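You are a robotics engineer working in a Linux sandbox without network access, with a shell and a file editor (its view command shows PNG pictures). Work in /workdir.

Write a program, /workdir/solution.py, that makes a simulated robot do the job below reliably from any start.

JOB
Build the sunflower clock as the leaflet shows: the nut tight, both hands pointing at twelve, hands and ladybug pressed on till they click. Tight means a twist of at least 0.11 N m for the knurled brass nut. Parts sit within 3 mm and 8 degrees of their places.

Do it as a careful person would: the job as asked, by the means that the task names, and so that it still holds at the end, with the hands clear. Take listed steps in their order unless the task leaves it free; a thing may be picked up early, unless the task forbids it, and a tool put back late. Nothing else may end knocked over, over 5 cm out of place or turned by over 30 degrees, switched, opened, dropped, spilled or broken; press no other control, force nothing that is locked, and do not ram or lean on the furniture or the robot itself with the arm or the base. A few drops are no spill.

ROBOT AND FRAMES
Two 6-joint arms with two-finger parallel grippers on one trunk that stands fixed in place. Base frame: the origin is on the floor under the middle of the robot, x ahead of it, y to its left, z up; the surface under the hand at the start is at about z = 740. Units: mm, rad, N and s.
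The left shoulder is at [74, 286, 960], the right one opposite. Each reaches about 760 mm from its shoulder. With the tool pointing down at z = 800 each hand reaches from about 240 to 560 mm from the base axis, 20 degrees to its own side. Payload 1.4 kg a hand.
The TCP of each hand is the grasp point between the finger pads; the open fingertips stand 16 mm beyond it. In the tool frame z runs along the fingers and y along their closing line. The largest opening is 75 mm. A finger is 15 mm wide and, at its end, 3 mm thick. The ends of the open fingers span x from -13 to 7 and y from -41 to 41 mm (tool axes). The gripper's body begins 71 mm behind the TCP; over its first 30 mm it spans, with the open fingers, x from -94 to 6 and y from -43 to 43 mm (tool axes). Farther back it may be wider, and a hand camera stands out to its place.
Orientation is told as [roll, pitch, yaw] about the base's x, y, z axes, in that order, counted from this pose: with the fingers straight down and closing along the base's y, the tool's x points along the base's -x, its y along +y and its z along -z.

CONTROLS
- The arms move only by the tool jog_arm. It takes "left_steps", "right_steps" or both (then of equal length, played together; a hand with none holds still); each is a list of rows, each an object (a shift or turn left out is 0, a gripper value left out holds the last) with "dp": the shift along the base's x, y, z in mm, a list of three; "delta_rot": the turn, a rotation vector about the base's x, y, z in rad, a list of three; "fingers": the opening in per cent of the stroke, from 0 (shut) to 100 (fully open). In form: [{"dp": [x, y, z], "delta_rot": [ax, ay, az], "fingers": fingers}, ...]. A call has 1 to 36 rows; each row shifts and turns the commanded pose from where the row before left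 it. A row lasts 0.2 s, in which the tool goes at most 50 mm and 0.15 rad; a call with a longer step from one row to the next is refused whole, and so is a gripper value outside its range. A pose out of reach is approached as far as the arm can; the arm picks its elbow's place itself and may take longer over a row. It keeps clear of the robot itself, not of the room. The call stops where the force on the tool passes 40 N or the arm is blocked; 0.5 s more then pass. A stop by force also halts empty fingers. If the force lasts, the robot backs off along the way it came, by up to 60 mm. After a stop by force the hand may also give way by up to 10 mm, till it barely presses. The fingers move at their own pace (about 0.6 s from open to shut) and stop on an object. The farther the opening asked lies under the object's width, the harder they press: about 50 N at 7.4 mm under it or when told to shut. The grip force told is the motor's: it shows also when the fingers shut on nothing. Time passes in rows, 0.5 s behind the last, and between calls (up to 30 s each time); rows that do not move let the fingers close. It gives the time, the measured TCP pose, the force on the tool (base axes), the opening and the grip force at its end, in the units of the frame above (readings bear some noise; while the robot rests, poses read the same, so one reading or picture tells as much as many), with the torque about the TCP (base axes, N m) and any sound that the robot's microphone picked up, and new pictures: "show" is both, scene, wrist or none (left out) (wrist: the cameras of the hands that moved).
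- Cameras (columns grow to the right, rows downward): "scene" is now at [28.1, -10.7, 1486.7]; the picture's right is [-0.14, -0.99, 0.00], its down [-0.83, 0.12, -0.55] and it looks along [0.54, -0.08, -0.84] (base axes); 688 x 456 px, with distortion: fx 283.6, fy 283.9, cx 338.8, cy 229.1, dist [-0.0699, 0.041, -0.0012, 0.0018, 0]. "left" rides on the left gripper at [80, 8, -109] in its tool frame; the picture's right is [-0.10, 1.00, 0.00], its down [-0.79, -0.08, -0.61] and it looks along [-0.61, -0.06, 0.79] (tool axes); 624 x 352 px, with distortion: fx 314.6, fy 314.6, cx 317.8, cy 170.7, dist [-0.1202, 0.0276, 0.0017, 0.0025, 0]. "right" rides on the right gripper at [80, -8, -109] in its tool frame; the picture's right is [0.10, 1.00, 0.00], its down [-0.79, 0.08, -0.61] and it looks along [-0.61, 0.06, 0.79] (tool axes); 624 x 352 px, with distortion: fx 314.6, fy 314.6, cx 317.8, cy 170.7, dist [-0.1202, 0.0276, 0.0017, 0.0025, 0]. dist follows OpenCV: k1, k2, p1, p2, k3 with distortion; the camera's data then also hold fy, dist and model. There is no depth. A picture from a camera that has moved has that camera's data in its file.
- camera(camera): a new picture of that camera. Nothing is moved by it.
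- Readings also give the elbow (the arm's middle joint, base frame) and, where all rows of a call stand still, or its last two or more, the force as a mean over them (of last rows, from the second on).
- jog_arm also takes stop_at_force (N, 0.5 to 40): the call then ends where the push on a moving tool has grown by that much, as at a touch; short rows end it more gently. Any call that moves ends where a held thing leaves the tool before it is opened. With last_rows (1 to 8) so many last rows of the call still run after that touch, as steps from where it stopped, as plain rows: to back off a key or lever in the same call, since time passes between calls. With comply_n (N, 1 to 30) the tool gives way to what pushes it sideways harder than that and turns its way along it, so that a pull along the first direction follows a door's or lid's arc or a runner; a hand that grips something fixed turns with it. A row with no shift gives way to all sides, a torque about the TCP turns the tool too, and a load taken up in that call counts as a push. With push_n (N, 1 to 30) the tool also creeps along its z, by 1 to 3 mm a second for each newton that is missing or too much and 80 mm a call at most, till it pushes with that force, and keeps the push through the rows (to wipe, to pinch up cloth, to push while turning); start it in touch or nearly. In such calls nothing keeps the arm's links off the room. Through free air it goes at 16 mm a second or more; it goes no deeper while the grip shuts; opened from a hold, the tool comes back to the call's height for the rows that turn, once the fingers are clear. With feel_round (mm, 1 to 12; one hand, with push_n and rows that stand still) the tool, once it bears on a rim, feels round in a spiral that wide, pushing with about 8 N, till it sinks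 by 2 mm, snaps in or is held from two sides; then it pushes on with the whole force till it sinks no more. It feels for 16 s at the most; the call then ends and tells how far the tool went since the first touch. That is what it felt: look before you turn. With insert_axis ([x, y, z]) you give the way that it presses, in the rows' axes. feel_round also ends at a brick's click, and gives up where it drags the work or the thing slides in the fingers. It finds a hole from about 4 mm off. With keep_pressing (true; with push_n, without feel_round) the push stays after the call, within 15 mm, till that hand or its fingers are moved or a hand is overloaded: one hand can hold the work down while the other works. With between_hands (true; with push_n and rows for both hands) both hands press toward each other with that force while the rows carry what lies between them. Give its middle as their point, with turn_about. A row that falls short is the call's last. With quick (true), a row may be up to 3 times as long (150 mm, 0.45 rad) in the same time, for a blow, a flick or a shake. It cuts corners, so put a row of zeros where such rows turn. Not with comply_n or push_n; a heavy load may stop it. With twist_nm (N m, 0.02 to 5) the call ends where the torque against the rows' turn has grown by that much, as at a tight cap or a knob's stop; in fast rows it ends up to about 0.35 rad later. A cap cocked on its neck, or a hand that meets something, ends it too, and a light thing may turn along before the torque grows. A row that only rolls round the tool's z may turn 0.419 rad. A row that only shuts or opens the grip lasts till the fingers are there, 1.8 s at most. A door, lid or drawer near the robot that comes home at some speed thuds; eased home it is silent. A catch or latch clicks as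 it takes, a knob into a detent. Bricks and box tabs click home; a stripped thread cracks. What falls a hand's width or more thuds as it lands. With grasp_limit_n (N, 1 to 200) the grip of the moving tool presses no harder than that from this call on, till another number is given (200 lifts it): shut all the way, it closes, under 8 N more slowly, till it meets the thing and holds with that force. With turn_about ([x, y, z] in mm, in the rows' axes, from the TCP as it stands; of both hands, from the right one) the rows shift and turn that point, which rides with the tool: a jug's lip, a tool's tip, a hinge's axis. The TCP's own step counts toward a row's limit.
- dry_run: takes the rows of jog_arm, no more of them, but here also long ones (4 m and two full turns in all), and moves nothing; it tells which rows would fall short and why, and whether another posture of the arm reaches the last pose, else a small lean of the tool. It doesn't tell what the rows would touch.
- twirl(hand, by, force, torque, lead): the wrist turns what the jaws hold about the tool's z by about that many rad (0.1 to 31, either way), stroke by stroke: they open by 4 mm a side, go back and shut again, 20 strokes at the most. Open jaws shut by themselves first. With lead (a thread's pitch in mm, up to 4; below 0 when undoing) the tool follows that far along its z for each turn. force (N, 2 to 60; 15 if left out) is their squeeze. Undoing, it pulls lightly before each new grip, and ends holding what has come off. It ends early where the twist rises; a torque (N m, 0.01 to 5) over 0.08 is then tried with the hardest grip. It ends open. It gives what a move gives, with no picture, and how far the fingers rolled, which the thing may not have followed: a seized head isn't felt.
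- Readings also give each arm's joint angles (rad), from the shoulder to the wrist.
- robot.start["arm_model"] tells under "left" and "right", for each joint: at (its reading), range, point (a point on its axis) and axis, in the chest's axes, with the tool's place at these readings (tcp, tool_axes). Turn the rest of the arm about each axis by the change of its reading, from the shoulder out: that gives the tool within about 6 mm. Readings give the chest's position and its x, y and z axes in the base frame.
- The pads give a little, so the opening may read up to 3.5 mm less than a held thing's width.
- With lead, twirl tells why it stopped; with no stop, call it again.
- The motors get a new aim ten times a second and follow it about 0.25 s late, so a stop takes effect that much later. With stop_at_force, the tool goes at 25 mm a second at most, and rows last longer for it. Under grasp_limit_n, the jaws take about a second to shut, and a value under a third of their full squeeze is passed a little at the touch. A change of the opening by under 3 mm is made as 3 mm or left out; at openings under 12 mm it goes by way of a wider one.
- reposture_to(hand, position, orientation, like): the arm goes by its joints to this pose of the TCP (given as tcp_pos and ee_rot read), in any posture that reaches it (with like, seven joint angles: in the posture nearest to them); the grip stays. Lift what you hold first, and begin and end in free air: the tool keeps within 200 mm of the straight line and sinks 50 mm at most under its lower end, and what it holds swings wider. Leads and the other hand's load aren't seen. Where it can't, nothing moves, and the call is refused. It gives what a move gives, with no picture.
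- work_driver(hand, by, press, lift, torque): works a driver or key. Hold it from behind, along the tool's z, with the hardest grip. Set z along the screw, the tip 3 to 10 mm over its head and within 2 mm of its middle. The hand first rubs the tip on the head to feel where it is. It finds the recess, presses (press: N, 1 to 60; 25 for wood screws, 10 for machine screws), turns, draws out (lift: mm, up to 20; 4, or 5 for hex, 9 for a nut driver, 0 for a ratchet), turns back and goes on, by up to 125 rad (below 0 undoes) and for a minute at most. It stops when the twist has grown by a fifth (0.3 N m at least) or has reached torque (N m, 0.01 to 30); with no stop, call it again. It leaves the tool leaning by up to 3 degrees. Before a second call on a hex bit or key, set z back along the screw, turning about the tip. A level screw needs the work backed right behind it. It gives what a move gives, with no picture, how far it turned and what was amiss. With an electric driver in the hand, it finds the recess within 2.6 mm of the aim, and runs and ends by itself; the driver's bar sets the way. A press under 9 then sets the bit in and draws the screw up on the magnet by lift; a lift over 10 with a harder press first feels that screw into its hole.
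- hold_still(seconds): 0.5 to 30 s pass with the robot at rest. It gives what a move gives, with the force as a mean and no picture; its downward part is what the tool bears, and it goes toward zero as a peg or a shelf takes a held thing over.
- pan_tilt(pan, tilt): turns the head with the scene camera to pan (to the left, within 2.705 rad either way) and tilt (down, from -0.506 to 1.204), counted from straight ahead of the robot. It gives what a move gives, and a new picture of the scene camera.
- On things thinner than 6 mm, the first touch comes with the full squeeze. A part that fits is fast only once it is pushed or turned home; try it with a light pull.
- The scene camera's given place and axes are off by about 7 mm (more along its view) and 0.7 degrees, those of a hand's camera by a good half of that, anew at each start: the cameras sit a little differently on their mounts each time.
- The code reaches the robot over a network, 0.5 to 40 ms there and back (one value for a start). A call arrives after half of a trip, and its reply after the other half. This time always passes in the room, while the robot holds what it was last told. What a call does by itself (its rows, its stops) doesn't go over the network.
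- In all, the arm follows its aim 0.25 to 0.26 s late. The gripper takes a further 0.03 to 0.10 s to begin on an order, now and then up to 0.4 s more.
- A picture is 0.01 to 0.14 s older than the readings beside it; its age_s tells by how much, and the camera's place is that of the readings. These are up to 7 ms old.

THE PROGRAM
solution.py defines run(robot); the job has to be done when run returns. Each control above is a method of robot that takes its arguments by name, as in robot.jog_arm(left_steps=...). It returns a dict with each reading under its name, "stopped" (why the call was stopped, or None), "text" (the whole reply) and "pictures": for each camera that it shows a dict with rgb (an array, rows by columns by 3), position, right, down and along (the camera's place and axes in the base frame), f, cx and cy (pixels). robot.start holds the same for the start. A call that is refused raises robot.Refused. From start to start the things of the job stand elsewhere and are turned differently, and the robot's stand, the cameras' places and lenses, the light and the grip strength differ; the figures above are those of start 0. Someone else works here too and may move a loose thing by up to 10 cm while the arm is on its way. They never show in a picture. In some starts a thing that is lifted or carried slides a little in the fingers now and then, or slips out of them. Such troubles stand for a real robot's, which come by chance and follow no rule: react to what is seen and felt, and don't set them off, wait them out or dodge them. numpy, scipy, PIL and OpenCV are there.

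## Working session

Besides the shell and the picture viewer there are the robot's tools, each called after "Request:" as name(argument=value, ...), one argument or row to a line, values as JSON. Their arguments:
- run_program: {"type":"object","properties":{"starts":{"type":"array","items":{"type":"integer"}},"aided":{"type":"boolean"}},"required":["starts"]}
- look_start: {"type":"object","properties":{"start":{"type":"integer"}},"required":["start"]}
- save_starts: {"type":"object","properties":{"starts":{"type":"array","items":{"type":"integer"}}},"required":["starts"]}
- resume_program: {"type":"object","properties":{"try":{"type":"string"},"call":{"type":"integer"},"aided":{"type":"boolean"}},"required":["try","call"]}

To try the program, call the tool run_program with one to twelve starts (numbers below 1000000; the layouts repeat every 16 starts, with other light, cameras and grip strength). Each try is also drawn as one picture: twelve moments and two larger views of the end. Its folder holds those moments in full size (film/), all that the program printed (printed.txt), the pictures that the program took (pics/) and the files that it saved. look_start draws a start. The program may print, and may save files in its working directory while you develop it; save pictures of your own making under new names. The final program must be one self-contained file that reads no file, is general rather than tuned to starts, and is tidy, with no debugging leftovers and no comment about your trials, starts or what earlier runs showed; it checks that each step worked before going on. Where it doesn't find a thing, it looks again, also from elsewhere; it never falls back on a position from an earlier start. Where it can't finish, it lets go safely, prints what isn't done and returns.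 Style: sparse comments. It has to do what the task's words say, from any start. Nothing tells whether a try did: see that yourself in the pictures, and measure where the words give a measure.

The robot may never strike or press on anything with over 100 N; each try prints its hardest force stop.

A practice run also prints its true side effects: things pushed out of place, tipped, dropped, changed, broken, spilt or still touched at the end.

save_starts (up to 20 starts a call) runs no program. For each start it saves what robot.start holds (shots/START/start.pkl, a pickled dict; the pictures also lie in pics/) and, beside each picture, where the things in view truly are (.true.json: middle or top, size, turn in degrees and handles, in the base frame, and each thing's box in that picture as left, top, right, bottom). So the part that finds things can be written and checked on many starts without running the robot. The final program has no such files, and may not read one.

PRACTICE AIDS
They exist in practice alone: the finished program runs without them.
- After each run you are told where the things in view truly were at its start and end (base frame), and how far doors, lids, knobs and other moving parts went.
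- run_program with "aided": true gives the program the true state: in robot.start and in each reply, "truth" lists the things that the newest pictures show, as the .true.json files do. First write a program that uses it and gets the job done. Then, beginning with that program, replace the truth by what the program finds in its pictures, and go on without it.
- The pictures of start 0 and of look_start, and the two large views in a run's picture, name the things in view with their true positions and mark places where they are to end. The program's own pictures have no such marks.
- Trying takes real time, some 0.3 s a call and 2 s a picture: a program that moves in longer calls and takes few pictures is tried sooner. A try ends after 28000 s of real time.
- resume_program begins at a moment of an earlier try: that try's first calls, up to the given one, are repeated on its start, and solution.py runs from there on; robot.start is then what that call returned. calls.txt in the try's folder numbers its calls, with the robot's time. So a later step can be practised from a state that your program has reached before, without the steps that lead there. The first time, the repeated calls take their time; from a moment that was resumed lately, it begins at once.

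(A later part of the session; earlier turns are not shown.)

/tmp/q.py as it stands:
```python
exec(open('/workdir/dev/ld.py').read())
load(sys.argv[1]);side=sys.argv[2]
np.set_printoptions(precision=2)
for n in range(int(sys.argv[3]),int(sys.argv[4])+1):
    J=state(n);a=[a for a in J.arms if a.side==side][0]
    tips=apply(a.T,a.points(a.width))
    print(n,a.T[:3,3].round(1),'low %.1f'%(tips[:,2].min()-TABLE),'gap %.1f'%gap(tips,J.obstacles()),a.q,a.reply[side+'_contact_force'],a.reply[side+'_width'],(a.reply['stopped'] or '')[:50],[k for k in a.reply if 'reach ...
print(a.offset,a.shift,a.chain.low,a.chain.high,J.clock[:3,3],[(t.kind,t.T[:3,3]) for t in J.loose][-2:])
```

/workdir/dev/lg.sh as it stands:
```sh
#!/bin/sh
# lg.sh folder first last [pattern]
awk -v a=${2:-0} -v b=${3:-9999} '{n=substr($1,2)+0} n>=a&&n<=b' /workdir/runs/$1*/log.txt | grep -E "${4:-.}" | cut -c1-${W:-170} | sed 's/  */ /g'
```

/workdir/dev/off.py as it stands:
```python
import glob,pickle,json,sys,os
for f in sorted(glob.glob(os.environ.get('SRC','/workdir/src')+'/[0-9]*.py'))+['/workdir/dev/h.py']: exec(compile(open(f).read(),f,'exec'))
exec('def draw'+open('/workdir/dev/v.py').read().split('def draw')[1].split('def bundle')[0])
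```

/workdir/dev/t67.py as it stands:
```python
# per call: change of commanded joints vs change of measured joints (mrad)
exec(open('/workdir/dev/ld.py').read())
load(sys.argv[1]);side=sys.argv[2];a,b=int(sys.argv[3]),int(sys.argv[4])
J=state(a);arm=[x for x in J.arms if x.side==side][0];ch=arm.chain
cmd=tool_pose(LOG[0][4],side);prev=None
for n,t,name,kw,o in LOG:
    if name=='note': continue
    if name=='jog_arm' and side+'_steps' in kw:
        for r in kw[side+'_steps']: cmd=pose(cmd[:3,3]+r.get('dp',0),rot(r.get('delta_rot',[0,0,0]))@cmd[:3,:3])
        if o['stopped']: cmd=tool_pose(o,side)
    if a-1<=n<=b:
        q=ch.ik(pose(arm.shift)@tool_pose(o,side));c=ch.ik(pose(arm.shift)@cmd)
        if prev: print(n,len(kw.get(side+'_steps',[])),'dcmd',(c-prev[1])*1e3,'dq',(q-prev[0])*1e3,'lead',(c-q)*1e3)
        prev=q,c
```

```bash
cd /workdir && export SRC=/workdir/old/src_043; python /tmp/q.py 043_start105 left 246 250 | cut -c1-200; python dev/t67.py 043_start105 left 247 250| cut -c1-220; python /tmp/q.py 044_start111 left 137 141| cut -c1-200;  python dev/t67.py 044_start111 left 138 141| cut -c1-220; cat src/40_kin.py
```

```text
246 [645.7  74.9 796.2] low 40.6 gap 30.0 [-0.53  1.2   0.91  0.31  0.82 -0.6 ] [-2.2, 2.0, 0.3] 75.0  []
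247 [648.1  74.7 769.2] low 14.2 gap 10.9 [-0.52  1.26  0.92  0.23  0.82 -0.6 ] [-0.8, 0.6, 1.4] 75.0  []
248 [670.6  75.4 764.1] low 8.3 gap -3.2 [-0.5   1.4   0.65  0.35  0.82 -0.6 ] [-2.6, 1.2, 0.7] 75.0  []
249 [670.8  75.3 763.2] low 8.4 gap -3.6 [-0.5   1.42  0.61  0.37  0.82 -0.6 ] [-0.9, 0.3, 0.8] 75.0  []
250 [671.8  76.2 765.1] low 8.8 gap 3.2 [-0.51  1.41  0.62  0.36  0.81 -0.6 ] [3.8, -1.6, -1.3] 75.0  []
[ 0.02  0.    0.   -0.02  0.06  0.01] [-4.27  4.84  0.76] [-3.02 -1.54  0.03 -1.54  0.03 -2.06] [2.58 2.06 3.05 1.54 3.11 2.06] [ 456.41 -138.12  741.71] [('dial', array([ 673.23, -421.97,  764.  ])),
247 5 dcmd [ 13.5  46.4  20.5 -71.2   9.3  -3. ] dq [  8.3  55.6   5.2 -72.8   2.4  -4.7] lead [ 3.9  9.  -1.4 -2.   1.9 -4.2]
248 9 dcmd [  17.9  161.8 -302.4  136.9   -4.4    5.9] dq [  17.9  144.8 -270.7  112.3    1.1    3.4] lead [  3.9  26.  -33.2  22.6  -3.5  -1.7]
249 2 dcmd [-3.2  6.3 -7.1  8.1 -4.1 -5. ] dq [ -0.8  15.9 -33.5  26.4  -0.6  -4.5] lead [ 1.5 16.4 -6.8  4.4 -7.  -2.3]
250 2 dcmd [ -0.9 -39.9  25.2 -16.5  -0.6   5.9] dq [-1.5 -3.3  4.9 -8.4 -8.4  2.9] lead [  2.1 -20.1  13.5  -3.6   0.8   0.8]
137 [689.6 107.9 794.8] low 38.9 gap 25.1 [-0.23  1.26  0.75  0.33  1.9   0.28] [-2.8, 1.0, 0.5] 48.5  []
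138 [686.7 106.5 772.7] low 16.7 gap 9.7 [-0.24  1.28  0.78  0.27  1.9   0.28] [0.3, 0.2, 1.0] 48.5  []
139 [700.   95.3 755. ] low -0.8 gap 7.9 [-0.25  1.45  0.52  0.36  1.91  0.29] [1.6, 0.8, 1.1] 48.5  []
140 [700.4  95.4 754.9] low -0.9 gap 7.6 [-0.25  1.45  0.51  0.36  1.91  0.28] [1.6, -0.8, 0.6] 48.4  []
141 [700.4  95.3 761.9] low 6.1 gap 6.4 [-0.25  1.45  0.49  0.39  1.91  0.28] [-2.1, 0.8, 0.3] 48.5  []
[ 0.    0.    0.    0.   -0.02  0.01] [-1.47 -1.74  0.15] [-3.02 -1.54  0.03 -1.54  0.03 -2.06] [2.58 2.06 3.05 1.54 3.11 2.06] [ 476.44 -143.75  741.1 ] [('dial', array([ 733.09, -444.97,  764.  ])),
138 5 dcmd [-15.   31.3  39.  -65.8   1.2  -4.9] dq [ -9.   28.   30.2 -52.8  -0.2  -1.7] lead [-5.4  7.5 11.9 -9.3  7.2 -0.5]
139 9 dcmd [ -10.1  169.3 -290.4  106.9    3.5    7.9] dq [ -10.3  166.4 -262.3   84.9    6.5    5.7] lead [ -5.2  10.4 -16.2  12.7   4.2   1.8]
140 2 dcmd [ 13.7   1.9  -9.5  14.3 -11.9  -5. ] dq [ 5.6  3.7 -7.   2.4 -2.5 -5.1] lead [  2.9   8.6 -18.8  24.6  -5.2   1.9]
141 2 dcmd [  0.6 -16.9 -12.3  13.3   5.4   8.1] dq [  0.4  -5.6 -18.6  27.8   0.9   2.7] lead [  3.1  -2.7 -12.5  10.2  -0.7   7.3]


# ---------------------------------------------------------------- the arms

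JOINTS = [0, 1, 3, 4, 5, 6]
STIFFNESS = np.array([80.0, 80.0, 80.0, 10.0, 10.0, 10.0])


def about(axis, a):
    c, s = math.cos(a), math.sin(a)
    return np.array([[[1, 0, 0], [0, c, -s], [0, s, c]], [[c, 0, s], [0, 1, 0], [-s, 0, c]],
                     [[c, -s, 0], [s, c, 0], [0, 0, 1]]][axis])


class Chain:
    """Kinematics in closed form: a turret, three parallel pitch joints, a yaw joint and a roll joint."""

    def __init__(self, model, chest):
        # The left arm counts its turret, yaw and roll the other way round.
        sign, middle = np.array([1, 0, 0, 0, 1, 1]) * (model["axis"][0][2] - 1) + 1, np.eye(6)[4] * math.pi / 2
        q, *stops = (np.c_[model["at"], model["range"]][JOINTS].T - middle) * sign + middle
        self.low, self.high = np.sort(stops, axis=0)
        P, roll = np.array(model["point"])[JOINTS] + chest, unit(np.array(model["axis"][-1]))
        self.base = P[0] * [1, 1, 0]
        wrist = P[5] + roll * (roll @ (P[4] - P[5]))
        plane = (np.vstack([P[1:4], wrist]) - self.base) @ about(2, q[0])
        spots = plane[:, 2] + 1j * plane[:, 0]
        self.shoulder = spots[0]
        self.links = np.diff(spots) * np.exp(-1j * np.cumsum(q[1:4]))
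        self.tool = np.eye(4)
        axes = Rotation.from_matrix(np.array(model["tool_axes"]).T).as_matrix()
        self.tool = inv(self.fk(q)) @ pose(np.array(model["tcp"]) + chest, axes)
        self.flange = inv(self.tool)

    def fk(self, q):
        w = self.shoulder + self.links @ np.exp(1j * np.cumsum(q[1:4]))
        turret = about(2, q[0])
        R = turret @ about(1, q[1] + q[2] + q[3]) @ about(0, q[4] - math.pi / 2) @ about(2, q[5])
        return pose(self.base + turret @ [w.imag, 0, w.real], R) @ self.tool

    def ik(self, T, bend=0.25):
        """The joints for T; if the elbow would bend less than this, for T drawn in on the level."""
        W = T @ self.flange
        x, y, z = W[:3, 3] - self.base
        turret = math.atan2(y, x)
        R = about(2, -turret) @ W[:3, :3]
        pitch = math.atan2(R[0, 2], R[2, 2]) % (2 * math.pi)
        upper, fore, hand = self.links
        d = z + 1j * math.hypot(x, y) - self.shoulder - hand * cmath.exp(1j * pitch)
        span = abs(upper + fore * cmath.exp(1j * bend))
        d = complex(d.real, min(d.imag, math.sqrt(max(0.0, span ** 2 - d.real ** 2))))
        cosine = (abs(d) ** 2 - abs(upper) ** 2 - abs(fore) ** 2) / (2 * abs(upper) * abs(fore))
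        elbow = math.acos(min(1.0, max(-1.0, cosine))) - cmath.phase(fore / upper)
        lift = cmath.phase(d / (upper + fore * cmath.exp(1j * elbow)))
        yaw = math.pi / 2 - math.asin(min(1.0, max(-1.0, R[1, 2])))
        return np.array([turret, lift, elbow, pitch - lift - elbow, yaw, math.atan2(R[1, 0], R[1, 1])])

    def flex(self, q, force):
        """How far the motors' aim must lead for the tool to push with this force."""
        p = self.fk(q)[:3, 3]
        return np.array([(self.fk(q + d)[:3, 3] - p) @ force for d in np.eye(6) * 1e-3]) / STIFFNESS

    def slack(self, q):
        """How far q is from the joints' stops and from the stretched arm."""
        return min((q - self.low).min(), (self.high - q).min(), (q[2] - 0.45) / 4)
```

```bash
cd /workdir && W=150 dev/lg.sh 044_start99 322 375 | grep -v "clock 0" | head -90
```

```text
[325] landed None [-0.4 -0. 3.7] [-0.2 0.2 0.8 0.1 -0.8 0.2] [0.5, 0.3, 2.3] False
[329] settled dial 0.86 149 [-0.3 -0.6 1.1 0.7 -0.4 0.1]
[329] PLAN nut [ 296.7 -540.2] ('right', 0.0, 1.05) seat [0. 0.] via None
[330] rack 0.90 0.31 z 744.7 [ 0.6 -1.7 4.7 -0.3 -0.6 -7.1]
[330] nut 0.83 82 [-0.1 -0.1 0. 0. -0. -0.6]
[331] nut 0.62 58 [-0.4 -1.5 -0. 0. -0. 2. ]
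[332] miss [-1.3 -0.7 -1.3 0.2 0. 0.4]
[333] nut 0.34 26 [ 0.1 0.5 0. 0. -0. -0.2]
[334] nut 0.62 47 [ 0.4 0.5 0.6 0.9 -0.5 0.2]
[334] nut 0.63 48 [ 0.3 0.2 1.5 1.7 -1.1 -0.3]
[334] nut 0.62 47 [ 1. 1.5 0.8 11.2 -6.5 0.3]
[334] nut 0.58 44 [ 0.3 0.3 0.2 -6.3 3.5 -0. ]
[334] SLID 1.7 px
[334] over [-2.3 0.5 48.5 0.5 -1.7 0.5]
[335] nut 0.70 53 [ 0. -0. 0.3 0.6 -0.4 -0. ]
[335] nut 0.72 54 [-0.1 -0.1 0.7 1.3 -0.8 -0.3]
[335] nut 0.68 51 [ 0.2 0.5 0.2 8.6 -5. 0. ]
[335] nut 0.72 59 [-0.2 -0.3 -0.1 -6.5 3.7 -0.4]
[335] hover [ 1.3 -0.4 32.7 -0.1 -0.5 -0.1]
[336] nut 0.65 49 [-0.1 -0.1 0.2 0.3 -0.2 -0.2]
[336] nut 0.63 47 [-0.1 -0.2 0.9 1.4 -0.9 -1.4]
[336] nut 0.61 46 [ 0.2 0.5 0.3 9.1 -5.2 -0.1]
[336] nut 0.64 52 [-0.2 -0.3 -0. -6.7 3.8 -0.4]
[336] hover [ 1.1 1.1 27.5 0.4 -0.1 -0. ]
[342] aimed [0. 0.] [ 1.1 1.6 26.9 0.3 -0. -0. ]
[348] aimed [0. 0.] [ 1.2 1.9 27. 0.3 -0. -0.1]
[352] aimed [0. 0.] [ 1.3 3.1 26.8 -0. 0.4 0.1]
[354] landed 17.60000000000001 [ 1.6 3. 26.4] [ 2.8 6. 21.5 0.8 0. 0. ] [0.4, -0.8, 8.4] False
[358] nut 0.34 26 [-0.7 -1.1 -0.4 -0.1 0.1 -0.1]
[358] nut 0.45 33 [ -1.8 -3.1 -2.4 -10.6 6.1 -1.3]
[358] nut 0.32 22 [-0.6 -0.9 -0.4 5.7 -3.3 -0.2]
[358] nut 0.28 22 [-0.4 -0.5 -0.1 -1.3 0.7 -0.1]
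[358] hover [ 1.1 4.5 29.6 1. -0.4 -0.1]
[360] aimed [0. 0.] [-0.4 -0.2 23.3 -0.5 0.2 -0.1]
[364] landed 17.60000000000001 [ 0.3 1.5 15.7] [-0.4 1. 12.9 -0.2 0.3 -0.1] [3.4, 0.2, 7.9] False
[366] nut 0.29 22 [-0.3 -1.3 -0.5 -0.2 0.1 0.2]
[366] nut 0.41 30 [ -1.8 -3.1 -2.4 -10.9 6.3 -2.2]
[366] nut 0.25 16 [-0.4 -1.1 -0.6 0.1 -0.1 -0.1]
[366] nut 0.27 22 [-0.1 -0.6 -0.1 0.5 -0.3 -0.2]
[366] hover [-1.6 0.7 20.5 -1.1 0.2 -0.3]
[369] aimed [0. 0.] [-1.1 -0.4 17.8 -1.3 -0. -0.3]
[371] landed 17.60000000000001 [-0.9 -0.1 15.7] [-0.8 0.3 15.2 -1.2 -0.1 -0.4] [0.2, 0.5, 1.6] False
[373] nut 0.34 27 [-0.3 -1.2 -0.5 -0.3 0.1 0.2]
[373] nut 0.41 30 [ -1.7 -3. -2.8 -11.3 6.5 -1.6]
[373] nut 0.25 17 [-0.6 -1.1 -0.5 2.7 -1.6 -0. ]
[373] nut 0.24 19 [-0.2 -0.4 -0.1 0.6 -0.3 -0.2]
[373] hover [-1.4 -1.1 20.7 -0.6 0.1 -0.2]
[375] aimed [0.2 0. ] [ 0.3 -0.2 18.4 -0.2 -0.3 -0.3]
```

```bash
cd /workdir && for r in runs/04[0-4]_*; do awk -v r=$r '/PLAN nut/{p=1} /PLAN hour/{p=0} p&&/hover|landed|SLID|   nut |TROUBLE/{print r, $0}' $r/log.txt | head -14 | sed 's/  */ /g; s/runs.//' | cut -c1-130; done | grep -v start99 | head -120
```

```text
040_start68 [314] nut 0.73 73 [-0.2 -0.2 0. 0. 0. -0.8]
040_start68 [314] nut 0.72 72 [-0. 0. 0. 0. -0. -0.3]
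040_start68 [315] nut 0.48 45 [-0.4 -1.2 -0. -0. -0. -0.9]
040_start68 [318] nut 0.44 33 [ 0.1 -0.8 0. 0. 0. 0.5]
040_start68 [319] nut 0.70 52 [-0. 0.1 0.3 0. -0. 0.5]
040_start68 [319] nut 0.71 53 [-0.4 -0.8 1.5 -1. 0.6 1.3]
040_start68 [319] nut 0.70 52 [ 0.3 0.7 0.5 9.3 -5.4 0.5]
040_start68 [319] nut 0.72 54 [-0.5 -0.7 0.1 -9.2 5.3 0.2]
040_start68 [320] nut 0.78 59 [ 0. 0. 0.3 0.1 -0. 0.1]
040_start68 [320] nut 0.79 60 [-0.5 -0.9 1.6 -0.9 0.6 1.6]
040_start68 [320] nut 0.78 59 [ 0.4 0.7 0.5 9.5 -5.5 0.2]
040_start68 [320] nut 0.78 59 [-0.4 -0.7 0.1 -9.1 5.3 0.1]
040_start68 [320] hover [ 1.7 -1.1 30.1 -0.2 -0.3 -0.2]
040_start68 [321] nut 0.67 51 [ 0. 0. 0.1 -0.1 0. -0.1]
041_start72 [428] nut 0.92 90 [-0.1 -0.1 0. 0. -0. 0.1]
041_start72 [429] nut 0.95 90 [-0.7 -0.4 -0. -0. -0. -1.3]
041_start72 [431] nut 0.59 44 [ 0.6 0.9 0. -0.1 0. -0.2]
041_start72 [432] nut 0.76 57 [ 0.1 0.1 0.2 0.3 -0.2 -0.2]
041_start72 [432] nut 0.76 57 [-0.1 -0.2 0.7 0.1 -0.1 -0.8]
041_start72 [432] nut 0.75 56 [ 0.5 0.8 0.4 9.7 -5.6 -0.2]
041_start72 [432] nut 0.77 62 [-0.3 -0.6 -0. -8.6 4.9 -0.4]
041_start72 [433] nut 0.81 60 [ 0.1 0. 0.4 0.5 -0.4 -0.2]
041_start72 [433] nut 0.81 60 [-0.3 -0.8 1.6 -0.1 -0. -0.5]
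041_start72 [433] nut 0.81 61 [ 0.6 0.8 0.6 10.2 -6. -0.1]
041_start72 [433] nut 0.80 65 [-0.3 -0.6 0.1 -8.4 4.7 -0.3]
041_start72 [433] hover [ 1.1 -0.7 31.8 -0. -0.3 -0.1]
041_start72 [434] nut 0.88 66 [ 0.1 0. 0.4 0.6 -0.4 -0.1]
041_start72 [434] hover [ 0.6 -0.6 22.6 -0.3 -0.1 -0.1]
043_start105 [376] nut 0.61 60 [-0.2 -0.4 0. 0. 0. -0. ]
043_start105 [376] nut 0.58 57 [ 0. -0. 0. 0. 0. 0.3]
043_start105 [377] nut 0.51 48 [-0. -0.9 -0. 0. -0. 5.4]
043_start105 [379] nut 0.40 29 [-0.1 0.2 -0. -0.1 0.1 0.4]
043_start105 [380] nut 0.73 52 [ 0.4 -0.2 0. -0. 0.2 -0.3]
043_start105 [380] nut 0.74 53 [ 0.3 -0.4 0.2 -0.2 0.3 -1.2]
043_start105 [380] nut 0.72 52 [ 0.7 0.5 0.3 9.2 -5.1 -0.1]
043_start105 [380] nut 0.74 55 [-0.1 -0.9 -0.1 -9.2 5.5 -0.1]
043_start105 [381] nut 0.87 62 [ 0.4 -0.2 0.1 0.1 0.1 -0.2]
043_start105 [381] hover [ 1.8 -2.5 34.2 -0.3 -0.2 -0.5]
043_start105 [382] nut 0.84 60 [ 0.3 -0.2 0.1 0.3 0.1 0.1]
043_start105 [382] nut 0.84 61 [ 0.2 -0.5 0.6 0. 0.3 0.6]
043_start105 [382] nut 0.83 60 [ 0.7 0.5 0.3 9.6 -5.3 -0. ]
043_start105 [382] nut 0.85 62 [-0.1 -0.9 -0.1 -8.9 5.4 0.1]
043_start107 [414] nut 0.88 88 [-0.1 -0.2 0. 0. 0. 0.1]
043_start107 [415] nut 0.64 61 [-0.8 -0.8 -0. 0. 0. 5.5]
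043_start107 [417] nut 0.38 29 [ 0.3 0.2 -0. -0.1 -0. 0.2]
043_start107 [418] nut 0.69 52 [-0. -0. 0.4 0.9 -0.5 0. ]
043_start107 [418] nut 0.73 54 [-0.2 -0.5 1.3 0.8 -0.5 0.5]
043_start107 [418] nut 0.70 53 [ 0.5 0.8 0.5 10.7 -6.2 0. ]
043_start107 [418] nut 0.69 55 [-0.2 -0.5 0. -7.3 4.1 -0.3]
043_start107 [419] nut 0.74 56 [ 0. -0. 0.4 0.9 -0.6 -0. ]
043_start107 [419] nut 0.69 52 [-0. -0.2 0.8 1.2 -0.8 -0.4]
043_start107 [419] nut 0.74 56 [ 0.5 0.8 0.5 10.9 -6.3 -0. ]
043_start107 [419] nut 0.72 58 [-0.2 -0.5 -0. -7.5 4.2 -0.4]
043_start107 [419] hover [ 2.8 -1.5 32.1 0.3 0.2 -0.4]
043_start107 [420] nut 0.61 46 [-0.1 -0. 0.2 0.5 -0.3 0.1]
043_start107 [420] nut 0.58 43 [-0.2 -0.3 0.7 0.4 -0.3 0.6]
044_start103 [416] nut 0.78 77 [-0.1 -0.2 -0. 0. 0. -0.3]
044_start103 [416] nut 0.79 78 [-0. -0. 0. 0. 0. -0.]
044_start103 [417] nut 0.55 53 [-1.4 -1.5 -0. -0. -0. -1.2]
044_start103 [420] nut 0.69 51 [-0.1 0.1 -0. -0. 0.1 -0.6]
044_start103 [421] nut 0.71 53 [ 0.5 -0.1 0. -0.2 0.1 0. ]
044_start103 [421] nut 0.71 53 [ 0.5 -0.2 0. -0.5 0.3 0.1]
044_start103 [421] nut 0.69 51 [ 0.9 0.5 0.3 8.9 -5.2 0.2]
044_start103 [421] nut 0.67 49 [ 0.1 -0.9 -0.1 -9.5 5.6 0.1]
044_start103 [422] nut 0.84 63 [ 0.5 -0.1 0. -0.2 0.2 0.2]
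044_start103 [422] nut 0.83 62 [ 0.3 -0.5 0.5 -0.7 0.5 0.2]
044_start103 [422] nut 0.83 61 [ 0.8 0.5 0.4 9. -5.1 -0.1]
044_start103 [422] nut 0.86 64 [-0. -0.9 -0.1 -9.6 5.6 0.2]
044_start103 [422] hover [ 2.7 -1.6 32.7 -0.7 -0.2 -0.3]
044_start103 [423] nut 0.79 58 [ 0.5 -0.1 0.1 -0.1 0.2 0.3]
044_start111 [430] nut 0.93 83 [-0. -0.1 -0. -0. -0. -0. ]
044_start111 [431] nut 0.93 93 [-0.1 -0.2 -0. 0. -0. -0.9]
044_start111 [432] nut 0.65 61 [-0.7 -1.6 -0. -0. -0. 3. ]
044_start111 [434] nut 0.57 42 [ 0.1 0.1 -0.1 -0.1 0. -0.4]
044_start111 [435] nut 0.77 57 [ 0.2 0.1 0. -0.1 0.1 -0.1]
044_start111 [435] nut 0.75 56 [ 0.1 -0.2 0.4 -0.3 0.1 -0.6]
044_start111 [435] nut 0.77 56 [ 0.6 0.7 0.3 8.9 -5.2 -0.1]
044_start111 [435] nut 0.81 61 [-0.2 -0.7 -0.1 -9.2 5.3 -0.1]
044_start111 [436] nut 0.79 59 [ 0.2 -0. 0.2 0.1 -0.1 -0.2]
044_start111 [436] nut 0.79 59 [-0.2 -0.7 1.3 -0.6 0.3 -1. ]
044_start111 [436] nut 0.76 56 [ 0.6 0.7 0.5 9.4 -5.5 -0. ]
044_start111 [436] nut 0.80 60 [-0.3 -0.7 0. -8.9 5. -0.3]
044_start111 [436] hover [ 1. -1. 32.2 0.2 0.1 -0.1]
044_start111 [437] nut 0.79 59 [ 0.1 0. 0.2 0.2 -0.2 -0.1]
044_start97 [316] nut 0.77 76 [-0.1 -0.6 0. 0. -0. -0. ]
044_start97 [316] nut 0.79 78 [-0. -0. 0. 0. -0. -0.1]
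044_start97 [317] nut 0.70 66 [-0.3 -1.3 0. 0. -0. 0.3]
044_start97 [320] nut 0.58 43 [ 0.2 0.3 0.1 0.2 -0.1 -0. ]
044_start97 [321] nut 0.43 32 [ 0.2 0.3 0.2 0.1 -0.1 0.1]
044_start97 [321] nut 0.43 37 [-1.1 -2.9 4.5 13.6 -7.8 -1. ]
044_start97 [321] nut 0.37 26 [ 0.7 1. 0.4 5.8 -3.4 0. ]
044_start97 [321] nut 0.46 37 [ 0. -0.1 0. -4.3 2.5 -0.2]
044_start97 [322] nut 0.65 48 [ 0.1 0.1 0.4 0.7 -0.4 0. ]
044_start97 [322] nut 0.70 52 [-0.3 -0.6 1.5 0.7 -0.4 1.4]
044_start97 [322] nut 0.65 48 [ 0.5 0.9 0.5 10.4 -6. 0. ]
044_start97 [322] nut 0.63 50 [-0.3 -0.4 0.1 -7.7 4.4 0.1]
044_start97 [322] hover [ 0.8 -1. 32.4 -0. 0. -0.3]
044_start97 [323] nut 0.74 54 [ 0.2 0. 0.5 1.1 -0.6 0.2]
```

```bash
cd /workdir && for r in runs/0[34][0-9]_*; do [ -f $r/log.txt ] && awk -v r=$r '/PLAN nut/{p=1} /PLAN hour/{p=0} p&&/hover|landed|SLID|TROUBLE|PLAN/{print r, $0} p&&/settled nut/&&!s{s=1; print r, $0}' $r/log.txt | head -16 | sed 's/  */ /g; s/runs.//' | cut -c1-140; done | grep -v start99 | head -150
```

```text
040_start68 [313] PLAN nut [ 273.5 -360.5] ('right', 0.0, 1.05) seat [0. 0.] via None
040_start68 [320] hover [ 1.7 -1.1 30.1 -0.2 -0.3 -0.2]
040_start68 [321] hover [ 1.3 -0.4 23.4 -0.2 -0.3 -0.3]
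040_start68 [327] landed None [-0.9 -2.2 11.3] [-0.3 -1.8 8.8 -1.2 0.6 -0.1] [-2.6, -1.1, 3.6] 
040_start68 [330] settled nut 0.31 73 [ 0.2 0.3 -0.5 -0.2 0.1 -0. ]
041_start72 [427] PLAN nut [ 367.4 -378.5] ('right', 0.0, 1.05) seat [0. 0.] via None
041_start72 [433] hover [ 1.1 -0.7 31.8 -0. -0.3 -0.1]
041_start72 [434] hover [ 0.6 -0.6 22.6 -0.3 -0.1 -0.1]
041_start72 [445] landed None [-1.9 -3.5 8.9] [-1.6 -2.7 7.6 -0.5 0.3 -0. ] [-0.9, 0.2, 6.4] 
041_start72 [448] settled nut 0.40 87 [ 0.5 0. 1.6 -0.2 1. -0. ]
043_start105 [375] PLAN nut [ 405.5 -412.5] ('right', 0.0, 1.05) seat [0. 0.] via None
043_start105 [381] hover [ 1.8 -2.5 34.2 -0.3 -0.2 -0.5]
043_start105 [382] hover [-0.2 -0.6 22.9 0.2 -0. 0. ]
043_start105 [386] landed None [-0.1 -0.2 13.8] [-0.8 -1.5 7.8 -0.2 0.3 0. ] [0.2, -0.1, 4.7] False
043_start105 [389] settled nut 0.38 88 [-0.1 -0.6 -1.3 0.3 -0. 0. ]
043_start107 [413] PLAN nut [ 367. -459.9] ('right', 0.0, 1.05) seat [0. 0.] via None
043_start107 [419] hover [ 2.8 -1.5 32.1 0.3 0.2 -0.4]
043_start107 [420] hover [-1.1 -2.7 19.6 -0.6 0.2 -0. ]
043_start107 [425] landed None [ 0.6 0.5 13.8] [-0.5 -0.4 6.9 -0.6 0.4 -0. ] [1.1, -0.5, 5.7] False
043_start107 [428] settled nut 0.47 89 [ 0.3 0. 1. -0.2 0.6 0. ]
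044_start103 [415] PLAN nut [ 339. -437.1] ('right', 0.0, 1.05) seat [0. 0.] via None
044_start103 [422] hover [ 2.7 -1.6 32.7 -0.7 -0.2 -0.3]
044_start103 [423] hover [-0.7 -0. 22.3 -0.7 -0.4 -0.3]
044_start103 [428] landed None [-0.7 -0.8 13.2] [-1.1 -1.8 7.2 -1.8 -0. -0.4] [0.6, 1.1, 6.2] False
044_start103 [431] settled nut 0.32 85 [ 0.3 0.6 -1.1 -0.4 0.1 0. ]
044_start111 [429] PLAN nut [ 509.5 -556.5] ('right', 0.0, 0.0) seat [0. 0.] via None
044_start111 [430] PLAN nut [ 432.7 -503.6] ('right', 0.0, 1.05) seat [0. 0.] via None
044_start111 [436] hover [ 1. -1. 32.2 0.2 0.1 -0.1]
044_start111 [437] hover [ 1.5 -0.1 25.2 0.2 0. -0.1]
044_start111 [441] landed None [-0.5 -0.1 14.4] [-0.6 -1.2 7.3 -0.7 1. -0.2] [-0.6, 0.7, 5.0] False
044_start111 [444] settled nut 0.40 77 [-0.1 0.4 0.5 -0.2 0.1 0. ]
044_start97 [315] PLAN nut [ 291.3 -535.2] ('right', 0.0, 1.05) seat [0. 0.] via None
044_start97 [322] hover [ 0.8 -1. 32.4 -0. 0. -0.3]
044_start97 [323] hover [ 0.1 -0.6 21.8 0.1 0.3 0.1]
044_start97 [328] landed None [ 0.9 -0.2 13.8] [ 0.7 -0. 5.1 -0.4 0.4 0.1] [-0.3, -0.4, 2.9] False
044_start97 [331] settled nut 0.60 75 [ 0.4 -0. 2. 0.5 0.7 0. ]
```

```bash
cd /workdir && cat runs/044_start103/printed.txt; W=150 dev/lg.sh 044_start103 555 2000 'TROUBLE|PLAN|HUNT|SLID|press' | tail -50; tail -3 runs/044_start103/calls.txt | cut -c1-200; grep -h "settled nut" runs/0[34]*/log.txt | awk '{print $4}' | sort -n | tr '\n' ' '; grep -l "slipped" runs/*/log.txt
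```

```text
halted
real 4640 s, 1103 calls
[914] press 30 [-1.2, 1.5, 22.2] False [-2.1 -2.6 -3.9]
[923] press 12 [0.5, 0.1, 9.5] False [-0.5 -0.7 -0.7]
[924] press 17 [0.3, 0.7, 12.4] False [-1.1 -1.3 -1.4]
[925] press 23 [-1.2, 1.1, 20.9] False [-1.5 -1.3 -3. ]
[926] press 30 [-1.6, 1.2, 22.6] False [-1.8 -2.1 -3.8]
[936] press 12 [-0.7, 0.8, 11.5] False [-0.7 -1. -1.3]
[937] press 17 [0.0, 0.2, 13.5] False [-0.3 -1.3 -1.5]
[938] press 23 [0.4, 0.3, 16.8] False [-1. -1.4 -2.4]
[939] press 30 [-0.2, 1.6, 22.8] False [-2.3 -2.2 -3.9]
[952] press 12 [-0.5, 0.3, 8.6] False [-0.4 -1.5 -1.1]
[953] press 17 [0.6, 1.6, 14.0] False [-0.8 -1.7 -1.7]
[954] press 23 [-0.3, 0.9, 16.6] False [-0.6 -2.1 -2.7]
[955] press 30 [-0.5, 0.7, 22.2] False [-2.4 -2.7 -3.9]
[968] press 12 [-0.4, 0.1, 10.8] False [-0.6 -1.1 -1.1]
[969] press 17 [0.6, -0.1, 13.4] False [-1. -1.4 -1.7]
[970] press 23 [-0.3, 1.6, 18.2] False [-1.1 -2.1 -2.6]
[971] press 30 [-0.4, 0.5, 23.7] False [-2.2 -2.4 -4. ]
[980] press 12 [0.2, 1.1, 11.6] False [-0.2 -0.7 -0.6]
[981] press 17 [0.5, 0.2, 12.4] False [-0.4 -0.9 -1.2]
[982] press 23 [0.6, 2.4, 19.4] False [-0.9 -1.4 -2.4]
[983] press 30 [-0.2, 0.8, 23.3] False [-1.7 -1.7 -3.7]
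[995] press 12 [-1.0, 1.1, 11.5] False [-0.4 -0.6 -1. ]
[996] press 17 [0.0, 0.4, 14.5] False [-0.9 -1. -1.5]
[997] press 23 [-0.7, 1.2, 19.6] False [-1.4 -1. -3.1]
[998] press 30 [-2.2, 2.4, 24.4] False [-3.7 -2.4 -4.6]
[1019] press 12 [-0.2, -0.7, 12.3] False [-0.4 -0.6 -1.1]
[1020] press 17 [0.6, 1.3, 12.8] False [-0.6 -1.1 -1.5]
[1021] press 23 [0.0, 0.5, 18.0] False [-1.2 -1.5 -2.6]
[1022] press 30 [-0.4, 0.8, 24.3] False [-2.7 -2.1 -4.3]
[1034] press 12 [0.8, 0.9, 12.6] False [-0.5 -0.5 -1. ]
[1035] press 17 [0.2, 1.4, 14.4] False [-0.6 -1. -1.4]
[1036] press 23 [-0.1, 1.0, 17.3] False [-1. -1.7 -2.2]
[1037] press 30 [0.3, 2.1, 23.5] False [-2.6 -3. -4.2]
[1051] press 12 [-1.0, 0.0, 10.6] False [-0.2 -0.9 -0.7]
[1052] press 17 [0.6, 0.9, 14.2] False [-0.6 -0.9 -1.2]
[1053] press 23 [-0.4, 1.9, 19.0] False [-1.5 -1.4 -2.5]
[1054] press 30 [-1.5, 2.8, 22.5] False [-2.2 -1.8 -3.6]
[1064] press 12 [1.6, 2.9, 9.2] False [ 0. -0.8 -1. ]
[1065] press 17 [0.5, 0.7, 12.5] False [-0.4 -1.1 -1.5]
[1066] press 23 [-1.1, 0.2, 17.0] False [-1.1 -1.5 -2.6]
[1067] press 30 [-0.6, 1.0, 23.3] False [-1.6 -1.8 -3.6]
[1079] press 12 [-1.1, 0.4, 10.5] False [-0.5 -0.7 -0.9]
[1080] press 17 [0.0, 0.7, 13.2] False [-0.8 -1.1 -1.3]
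[1081] press 23 [-1.3, -0.7, 18.8] False [-1.4 -1.2 -2.9]
[1082] press 30 [-0.2, 2.4, 22.3] False [-4. -2.4 -5.6]
[1097] press 12 [0.5, 1.1, 10.5] False [-0.2 -0.5 -1.2]
[1098] press 17 [-0.4, -0.7, 12.1] False [-1. -1. -1.7]
[1099] press 23 [-0.1, 2.0, 18.3] False [-1.2 -1.4 -3.2]
[1100] press 30 [0.0, 0.8, 22.4] False [-1.7 -1.8 -4. ]
[1103] TROUBLE the ladybug doesn't go into its seat
1101 1843.2 s jog_arm
1102 1844.1 s jog_arm
1103 1845.2 s jog_arm
0.08 0.08 0.09 0.29 0.31 0.31 0.31 0.32 0.32 0.33 0.33 0.36 0.37 0.37 0.38 0.38 0.38 0.38 0.38 0.39 0.39 0.39 0.40 0.40 0.40 0.41 0.42 0.42 0.42 0.44 0.45 0.45 0.45 0.45 0.46 0.46 0.46 0.46 0.47 0.47 0.48 0.48 0.48 0.48 0.48 0.49 0.49 0.50 0.50 0.50 0.51 0.51 0.51 0.52 0.53 0.53 0.53 0.53 0.53 0.54 0.54 0.54 0.55 0.56 0.57 0.59 0.59 0.59 0.60 0.60 0.60 0.60 0.61 0.62 0.62 0.63 0.63 0.65 0.65 0.65 0.65 0.67 0.69 
```

```bash
cd /workdir && cat dev/ld.py dev/h.py dev/t68.py dev/t66.py
```

```text
exec(open('/workdir/dev/off.py').read())
def load(name):
    global LOG,FOLDER
    FOLDER=glob.glob('/workdir/runs/'+name+'*')[0];LOG=rec.load(FOLDER)
def state(n):
    "job as at the last snapshot at or before call n, arms at call n"
    import io
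    k,o=[(k,o) for k,t,name,kw,o in LOG if name=='note' and kw=='job' and k<=n][-1]
    J=Un(io.BytesIO(o)).load();J.__dict__.setdefault('failures',collections.Counter())
    for m,t,name,kw,o in LOG:
        if name!='note' and k<=m<=n:
            r=rec.unpack(o) if m==n else o
            for a in J.arms:
                upgrade(a)
                a.take(r)
    return J
def arm_of(J): return [a for a in J.arms if a.side in a.reply['pictures']][0]


import sys,time,pickle,os;sys.path.insert(0,'/workdir/dev');import rec
np.set_printoptions(precision=1,suppress=True,linewidth=200)
DEG=np.array([1,1,1,57.3,57.3,57.3]);REC=None
def log(*a):
    if REC is not None: print('[%d]'%REC.n,*a,file=REC.txt,flush=True)
    elif os.environ.get('V'): print(*a)
def truth(reply):
    out=[]
    for t in reply.get('truth',[]):
        n=t['name'];c=t['centre'];y=math.radians(t['yaw'])
        k=[k for k in ('back','movement','orange petal','yellow petal','leaf','dial') if k in n][0]
        if k=='back': T=flat(c[0],c[1],740,y+math.pi/2)@flat(48.5,0,0)
        elif k in('movement','dial'): T=flat(c[0],c[1],740+24*(k=='dial'),y+math.pi/2)
        else: T=flat(c[0],c[1],740,y)@flat(-24 if k=='leaf' else -21.5,0,0)
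        out.append((k,T))
    return out
NAMED={**SHAPES,'nuttop':NUT_TOP,'stand':STAND,'leaflet':LEAFLET}
class Pk(pickle.Pickler):
    def persistent_id(s,o):
        if isinstance(o,Shape): return ('shape',[k for k,v in NAMED.items() if v is o][0])
        if isinstance(o,rec.Rec): return ('robot',)
        if isinstance(o,type) and o.__name__ in('Job','Hands','Planner','Arm','Chain','Thing'): return ('class',o.__name__)
        if isinstance(o,dict) and 'pictures' in o: return ('reply',)
class Un(pickle.Unpickler):
    def persistent_load(s,p): return NAMED[p[1]] if p[0]=='shape' else REC if p[0]=='robot' else globals()[p[1]] if p[0]=='class' else None
class Halt(Exception): pass
LIMIT=int(open('/workdir/dev/limit.txt').read()) if os.path.exists('/workdir/dev/limit.txt') else 99999
def snapshot(job):
    if REC is None: return
    if REC.n>LIMIT: raise Halt()
    import io;b=io.BytesIO();Pk(b).dump(job);REC.note('job',b.getvalue())
def upgrade(a):
    a.__dict__.setdefault('shift',np.zeros(3));a.__dict__.setdefault('clicked',False)
    if hasattr(a,'centre'):
        a.aim=a.chain.fk(a.chain.ik(a.aim)-a.centre);a.wear=np.ones(6);del a.centre,a.friction
def restore(folder,n):
    import io;return Un(io.BytesIO([o for k,t,name,kw,o in rec.load(folder) if name=='note' and k==n][-1])).load()
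if 'run' in globals():
  _run=run
  def run(robot):
    global REC
    REC=rec.Rec(robot);REC.txt=open('log.txt','w');t0=time.time()
    try:
        if os.path.exists('/workdir/dev/resume.txt') and robot.start['t']>0:
            folder,n=open('/workdir/dev/resume.txt').read().split();job=restore(folder,int(n));REC.n=int(n);job.__dict__.setdefault('failures',collections.Counter())
            for a in job.arms:
                a.reply=robot.start
                upgrade(a)
            try: job.work()
            except Trouble as e: print('Not done',e)
            job.stand_down()
        else: _run(REC)
    except Halt: print('halted')
    finally: print('real %.0f s, %d calls'%(time.time()-t0,REC.n))
# zoom on the pinch: t68.py RUN calls
import sys,glob;sys.path.insert(0,'/workdir/dev');import rec,cv2,numpy as np
ims=[]
for spec in sys.argv[1:]:
    r,ns=spec.split(':');L=rec.load(glob.glob('/workdir/runs/'+r+'*')[0])
    for n,tag,name,kw,o in L:
        if name!='note' and str(n) in ns.split(','):
            for k,p in rec.unpack(o)['pictures'].items():
                im=cv2.rotate((255*(p['rgb'][:,:,::-1]/255.)**.6).astype(np.uint8),1)[150:270,250:370]
                im=cv2.resize(im,None,fx=2.5,fy=2.5,interpolation=cv2.INTER_CUBIC);cv2.putText(im,r[-3:]+':%d'%n,(4,16),0,.55,(0,255,255),2);ims.append(im)
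while len(ims)%6: ims.append(np.zeros_like(ims[0]))
cv2.imwrite('/workdir/view/s.png',np.vstack([np.hstack(ims[k:k+6]) for k in range(0,len(ims),6)]))
exec(open('/workdir/dev/off.py').read())
def mk(raw,K,dist,T):
    return View(dict(f=K[0,0],fy=K[1,1],cx=K[0,2],cy=K[1,2],dist=dist,position=T[:3,3],right=T[:3,0],down=T[:3,1],along=T[:3,2],rgb=raw))
ims=[]
for name,raw,K,dist,VT,T,s,span in pickle.load(open('/workdir/dev/bugs.pkl','rb')):
    v=mk(raw,K,dist,VT);t0=time.time();U,sc=ladybug_heading(v,T,np.pi);U0=U
    if span>1: T=refine(v,[(SHAPES["ladybug"],HERE)],U,[6,6,.3,.01,.01,.02],reaches=(4,3,2,2)).T;U,sc=ladybug_heading(v,T,np.pi)
    k=sc.argmax();far=np.abs(wrap((np.arange(len(sc))-k)*.015))>.4
    print(name,'d %.0f share %.2f was %.0f now %.1f score %.2f lead %.2f'%(norm((v.T-T)[:3,3]),s,heading(T)*57.3,heading(U)*57.3,sc[k],sc[k]-sc[far].max() if far.any() else 9),'%.2fs'%(time.time()-t0))
    c=v.project(apply(T,[[0,0,8]]))[0];x,y=np.round(c).astype(int);R=26;Z=4
    im=cv2.copyMakeBorder(v.raw[:,:,::-1],R,R,R,R,0)[y:y+2*R,x:x+2*R]
    im=cv2.resize((255*(im/255.)**.6).astype(np.uint8),None,fx=Z,fy=Z,interpolation=cv2.INTER_CUBIC)
    for j,p in enumerate(v.project(apply(U,np.vstack([SPOTS,[11,0,7]])))): cv2.circle(im,tuple(np.round((p-[x-R,y-R]+.5)*Z-.5).astype(int).tolist()),2,(255,255,0) if j<6 else (0,255,0),-1)
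    im=cv2.rotate(im,1);cv2.putText(im,name,(4,16),0,.55,(0,255,255),2);ims.append(im)
while len(ims)%9: ims.append(np.zeros_like(ims[0]))
cv2.imwrite('/workdir/view/s.png',np.vstack([np.hstack(ims[k:k+9]) for k in range(0,len(ims),9)]))
```

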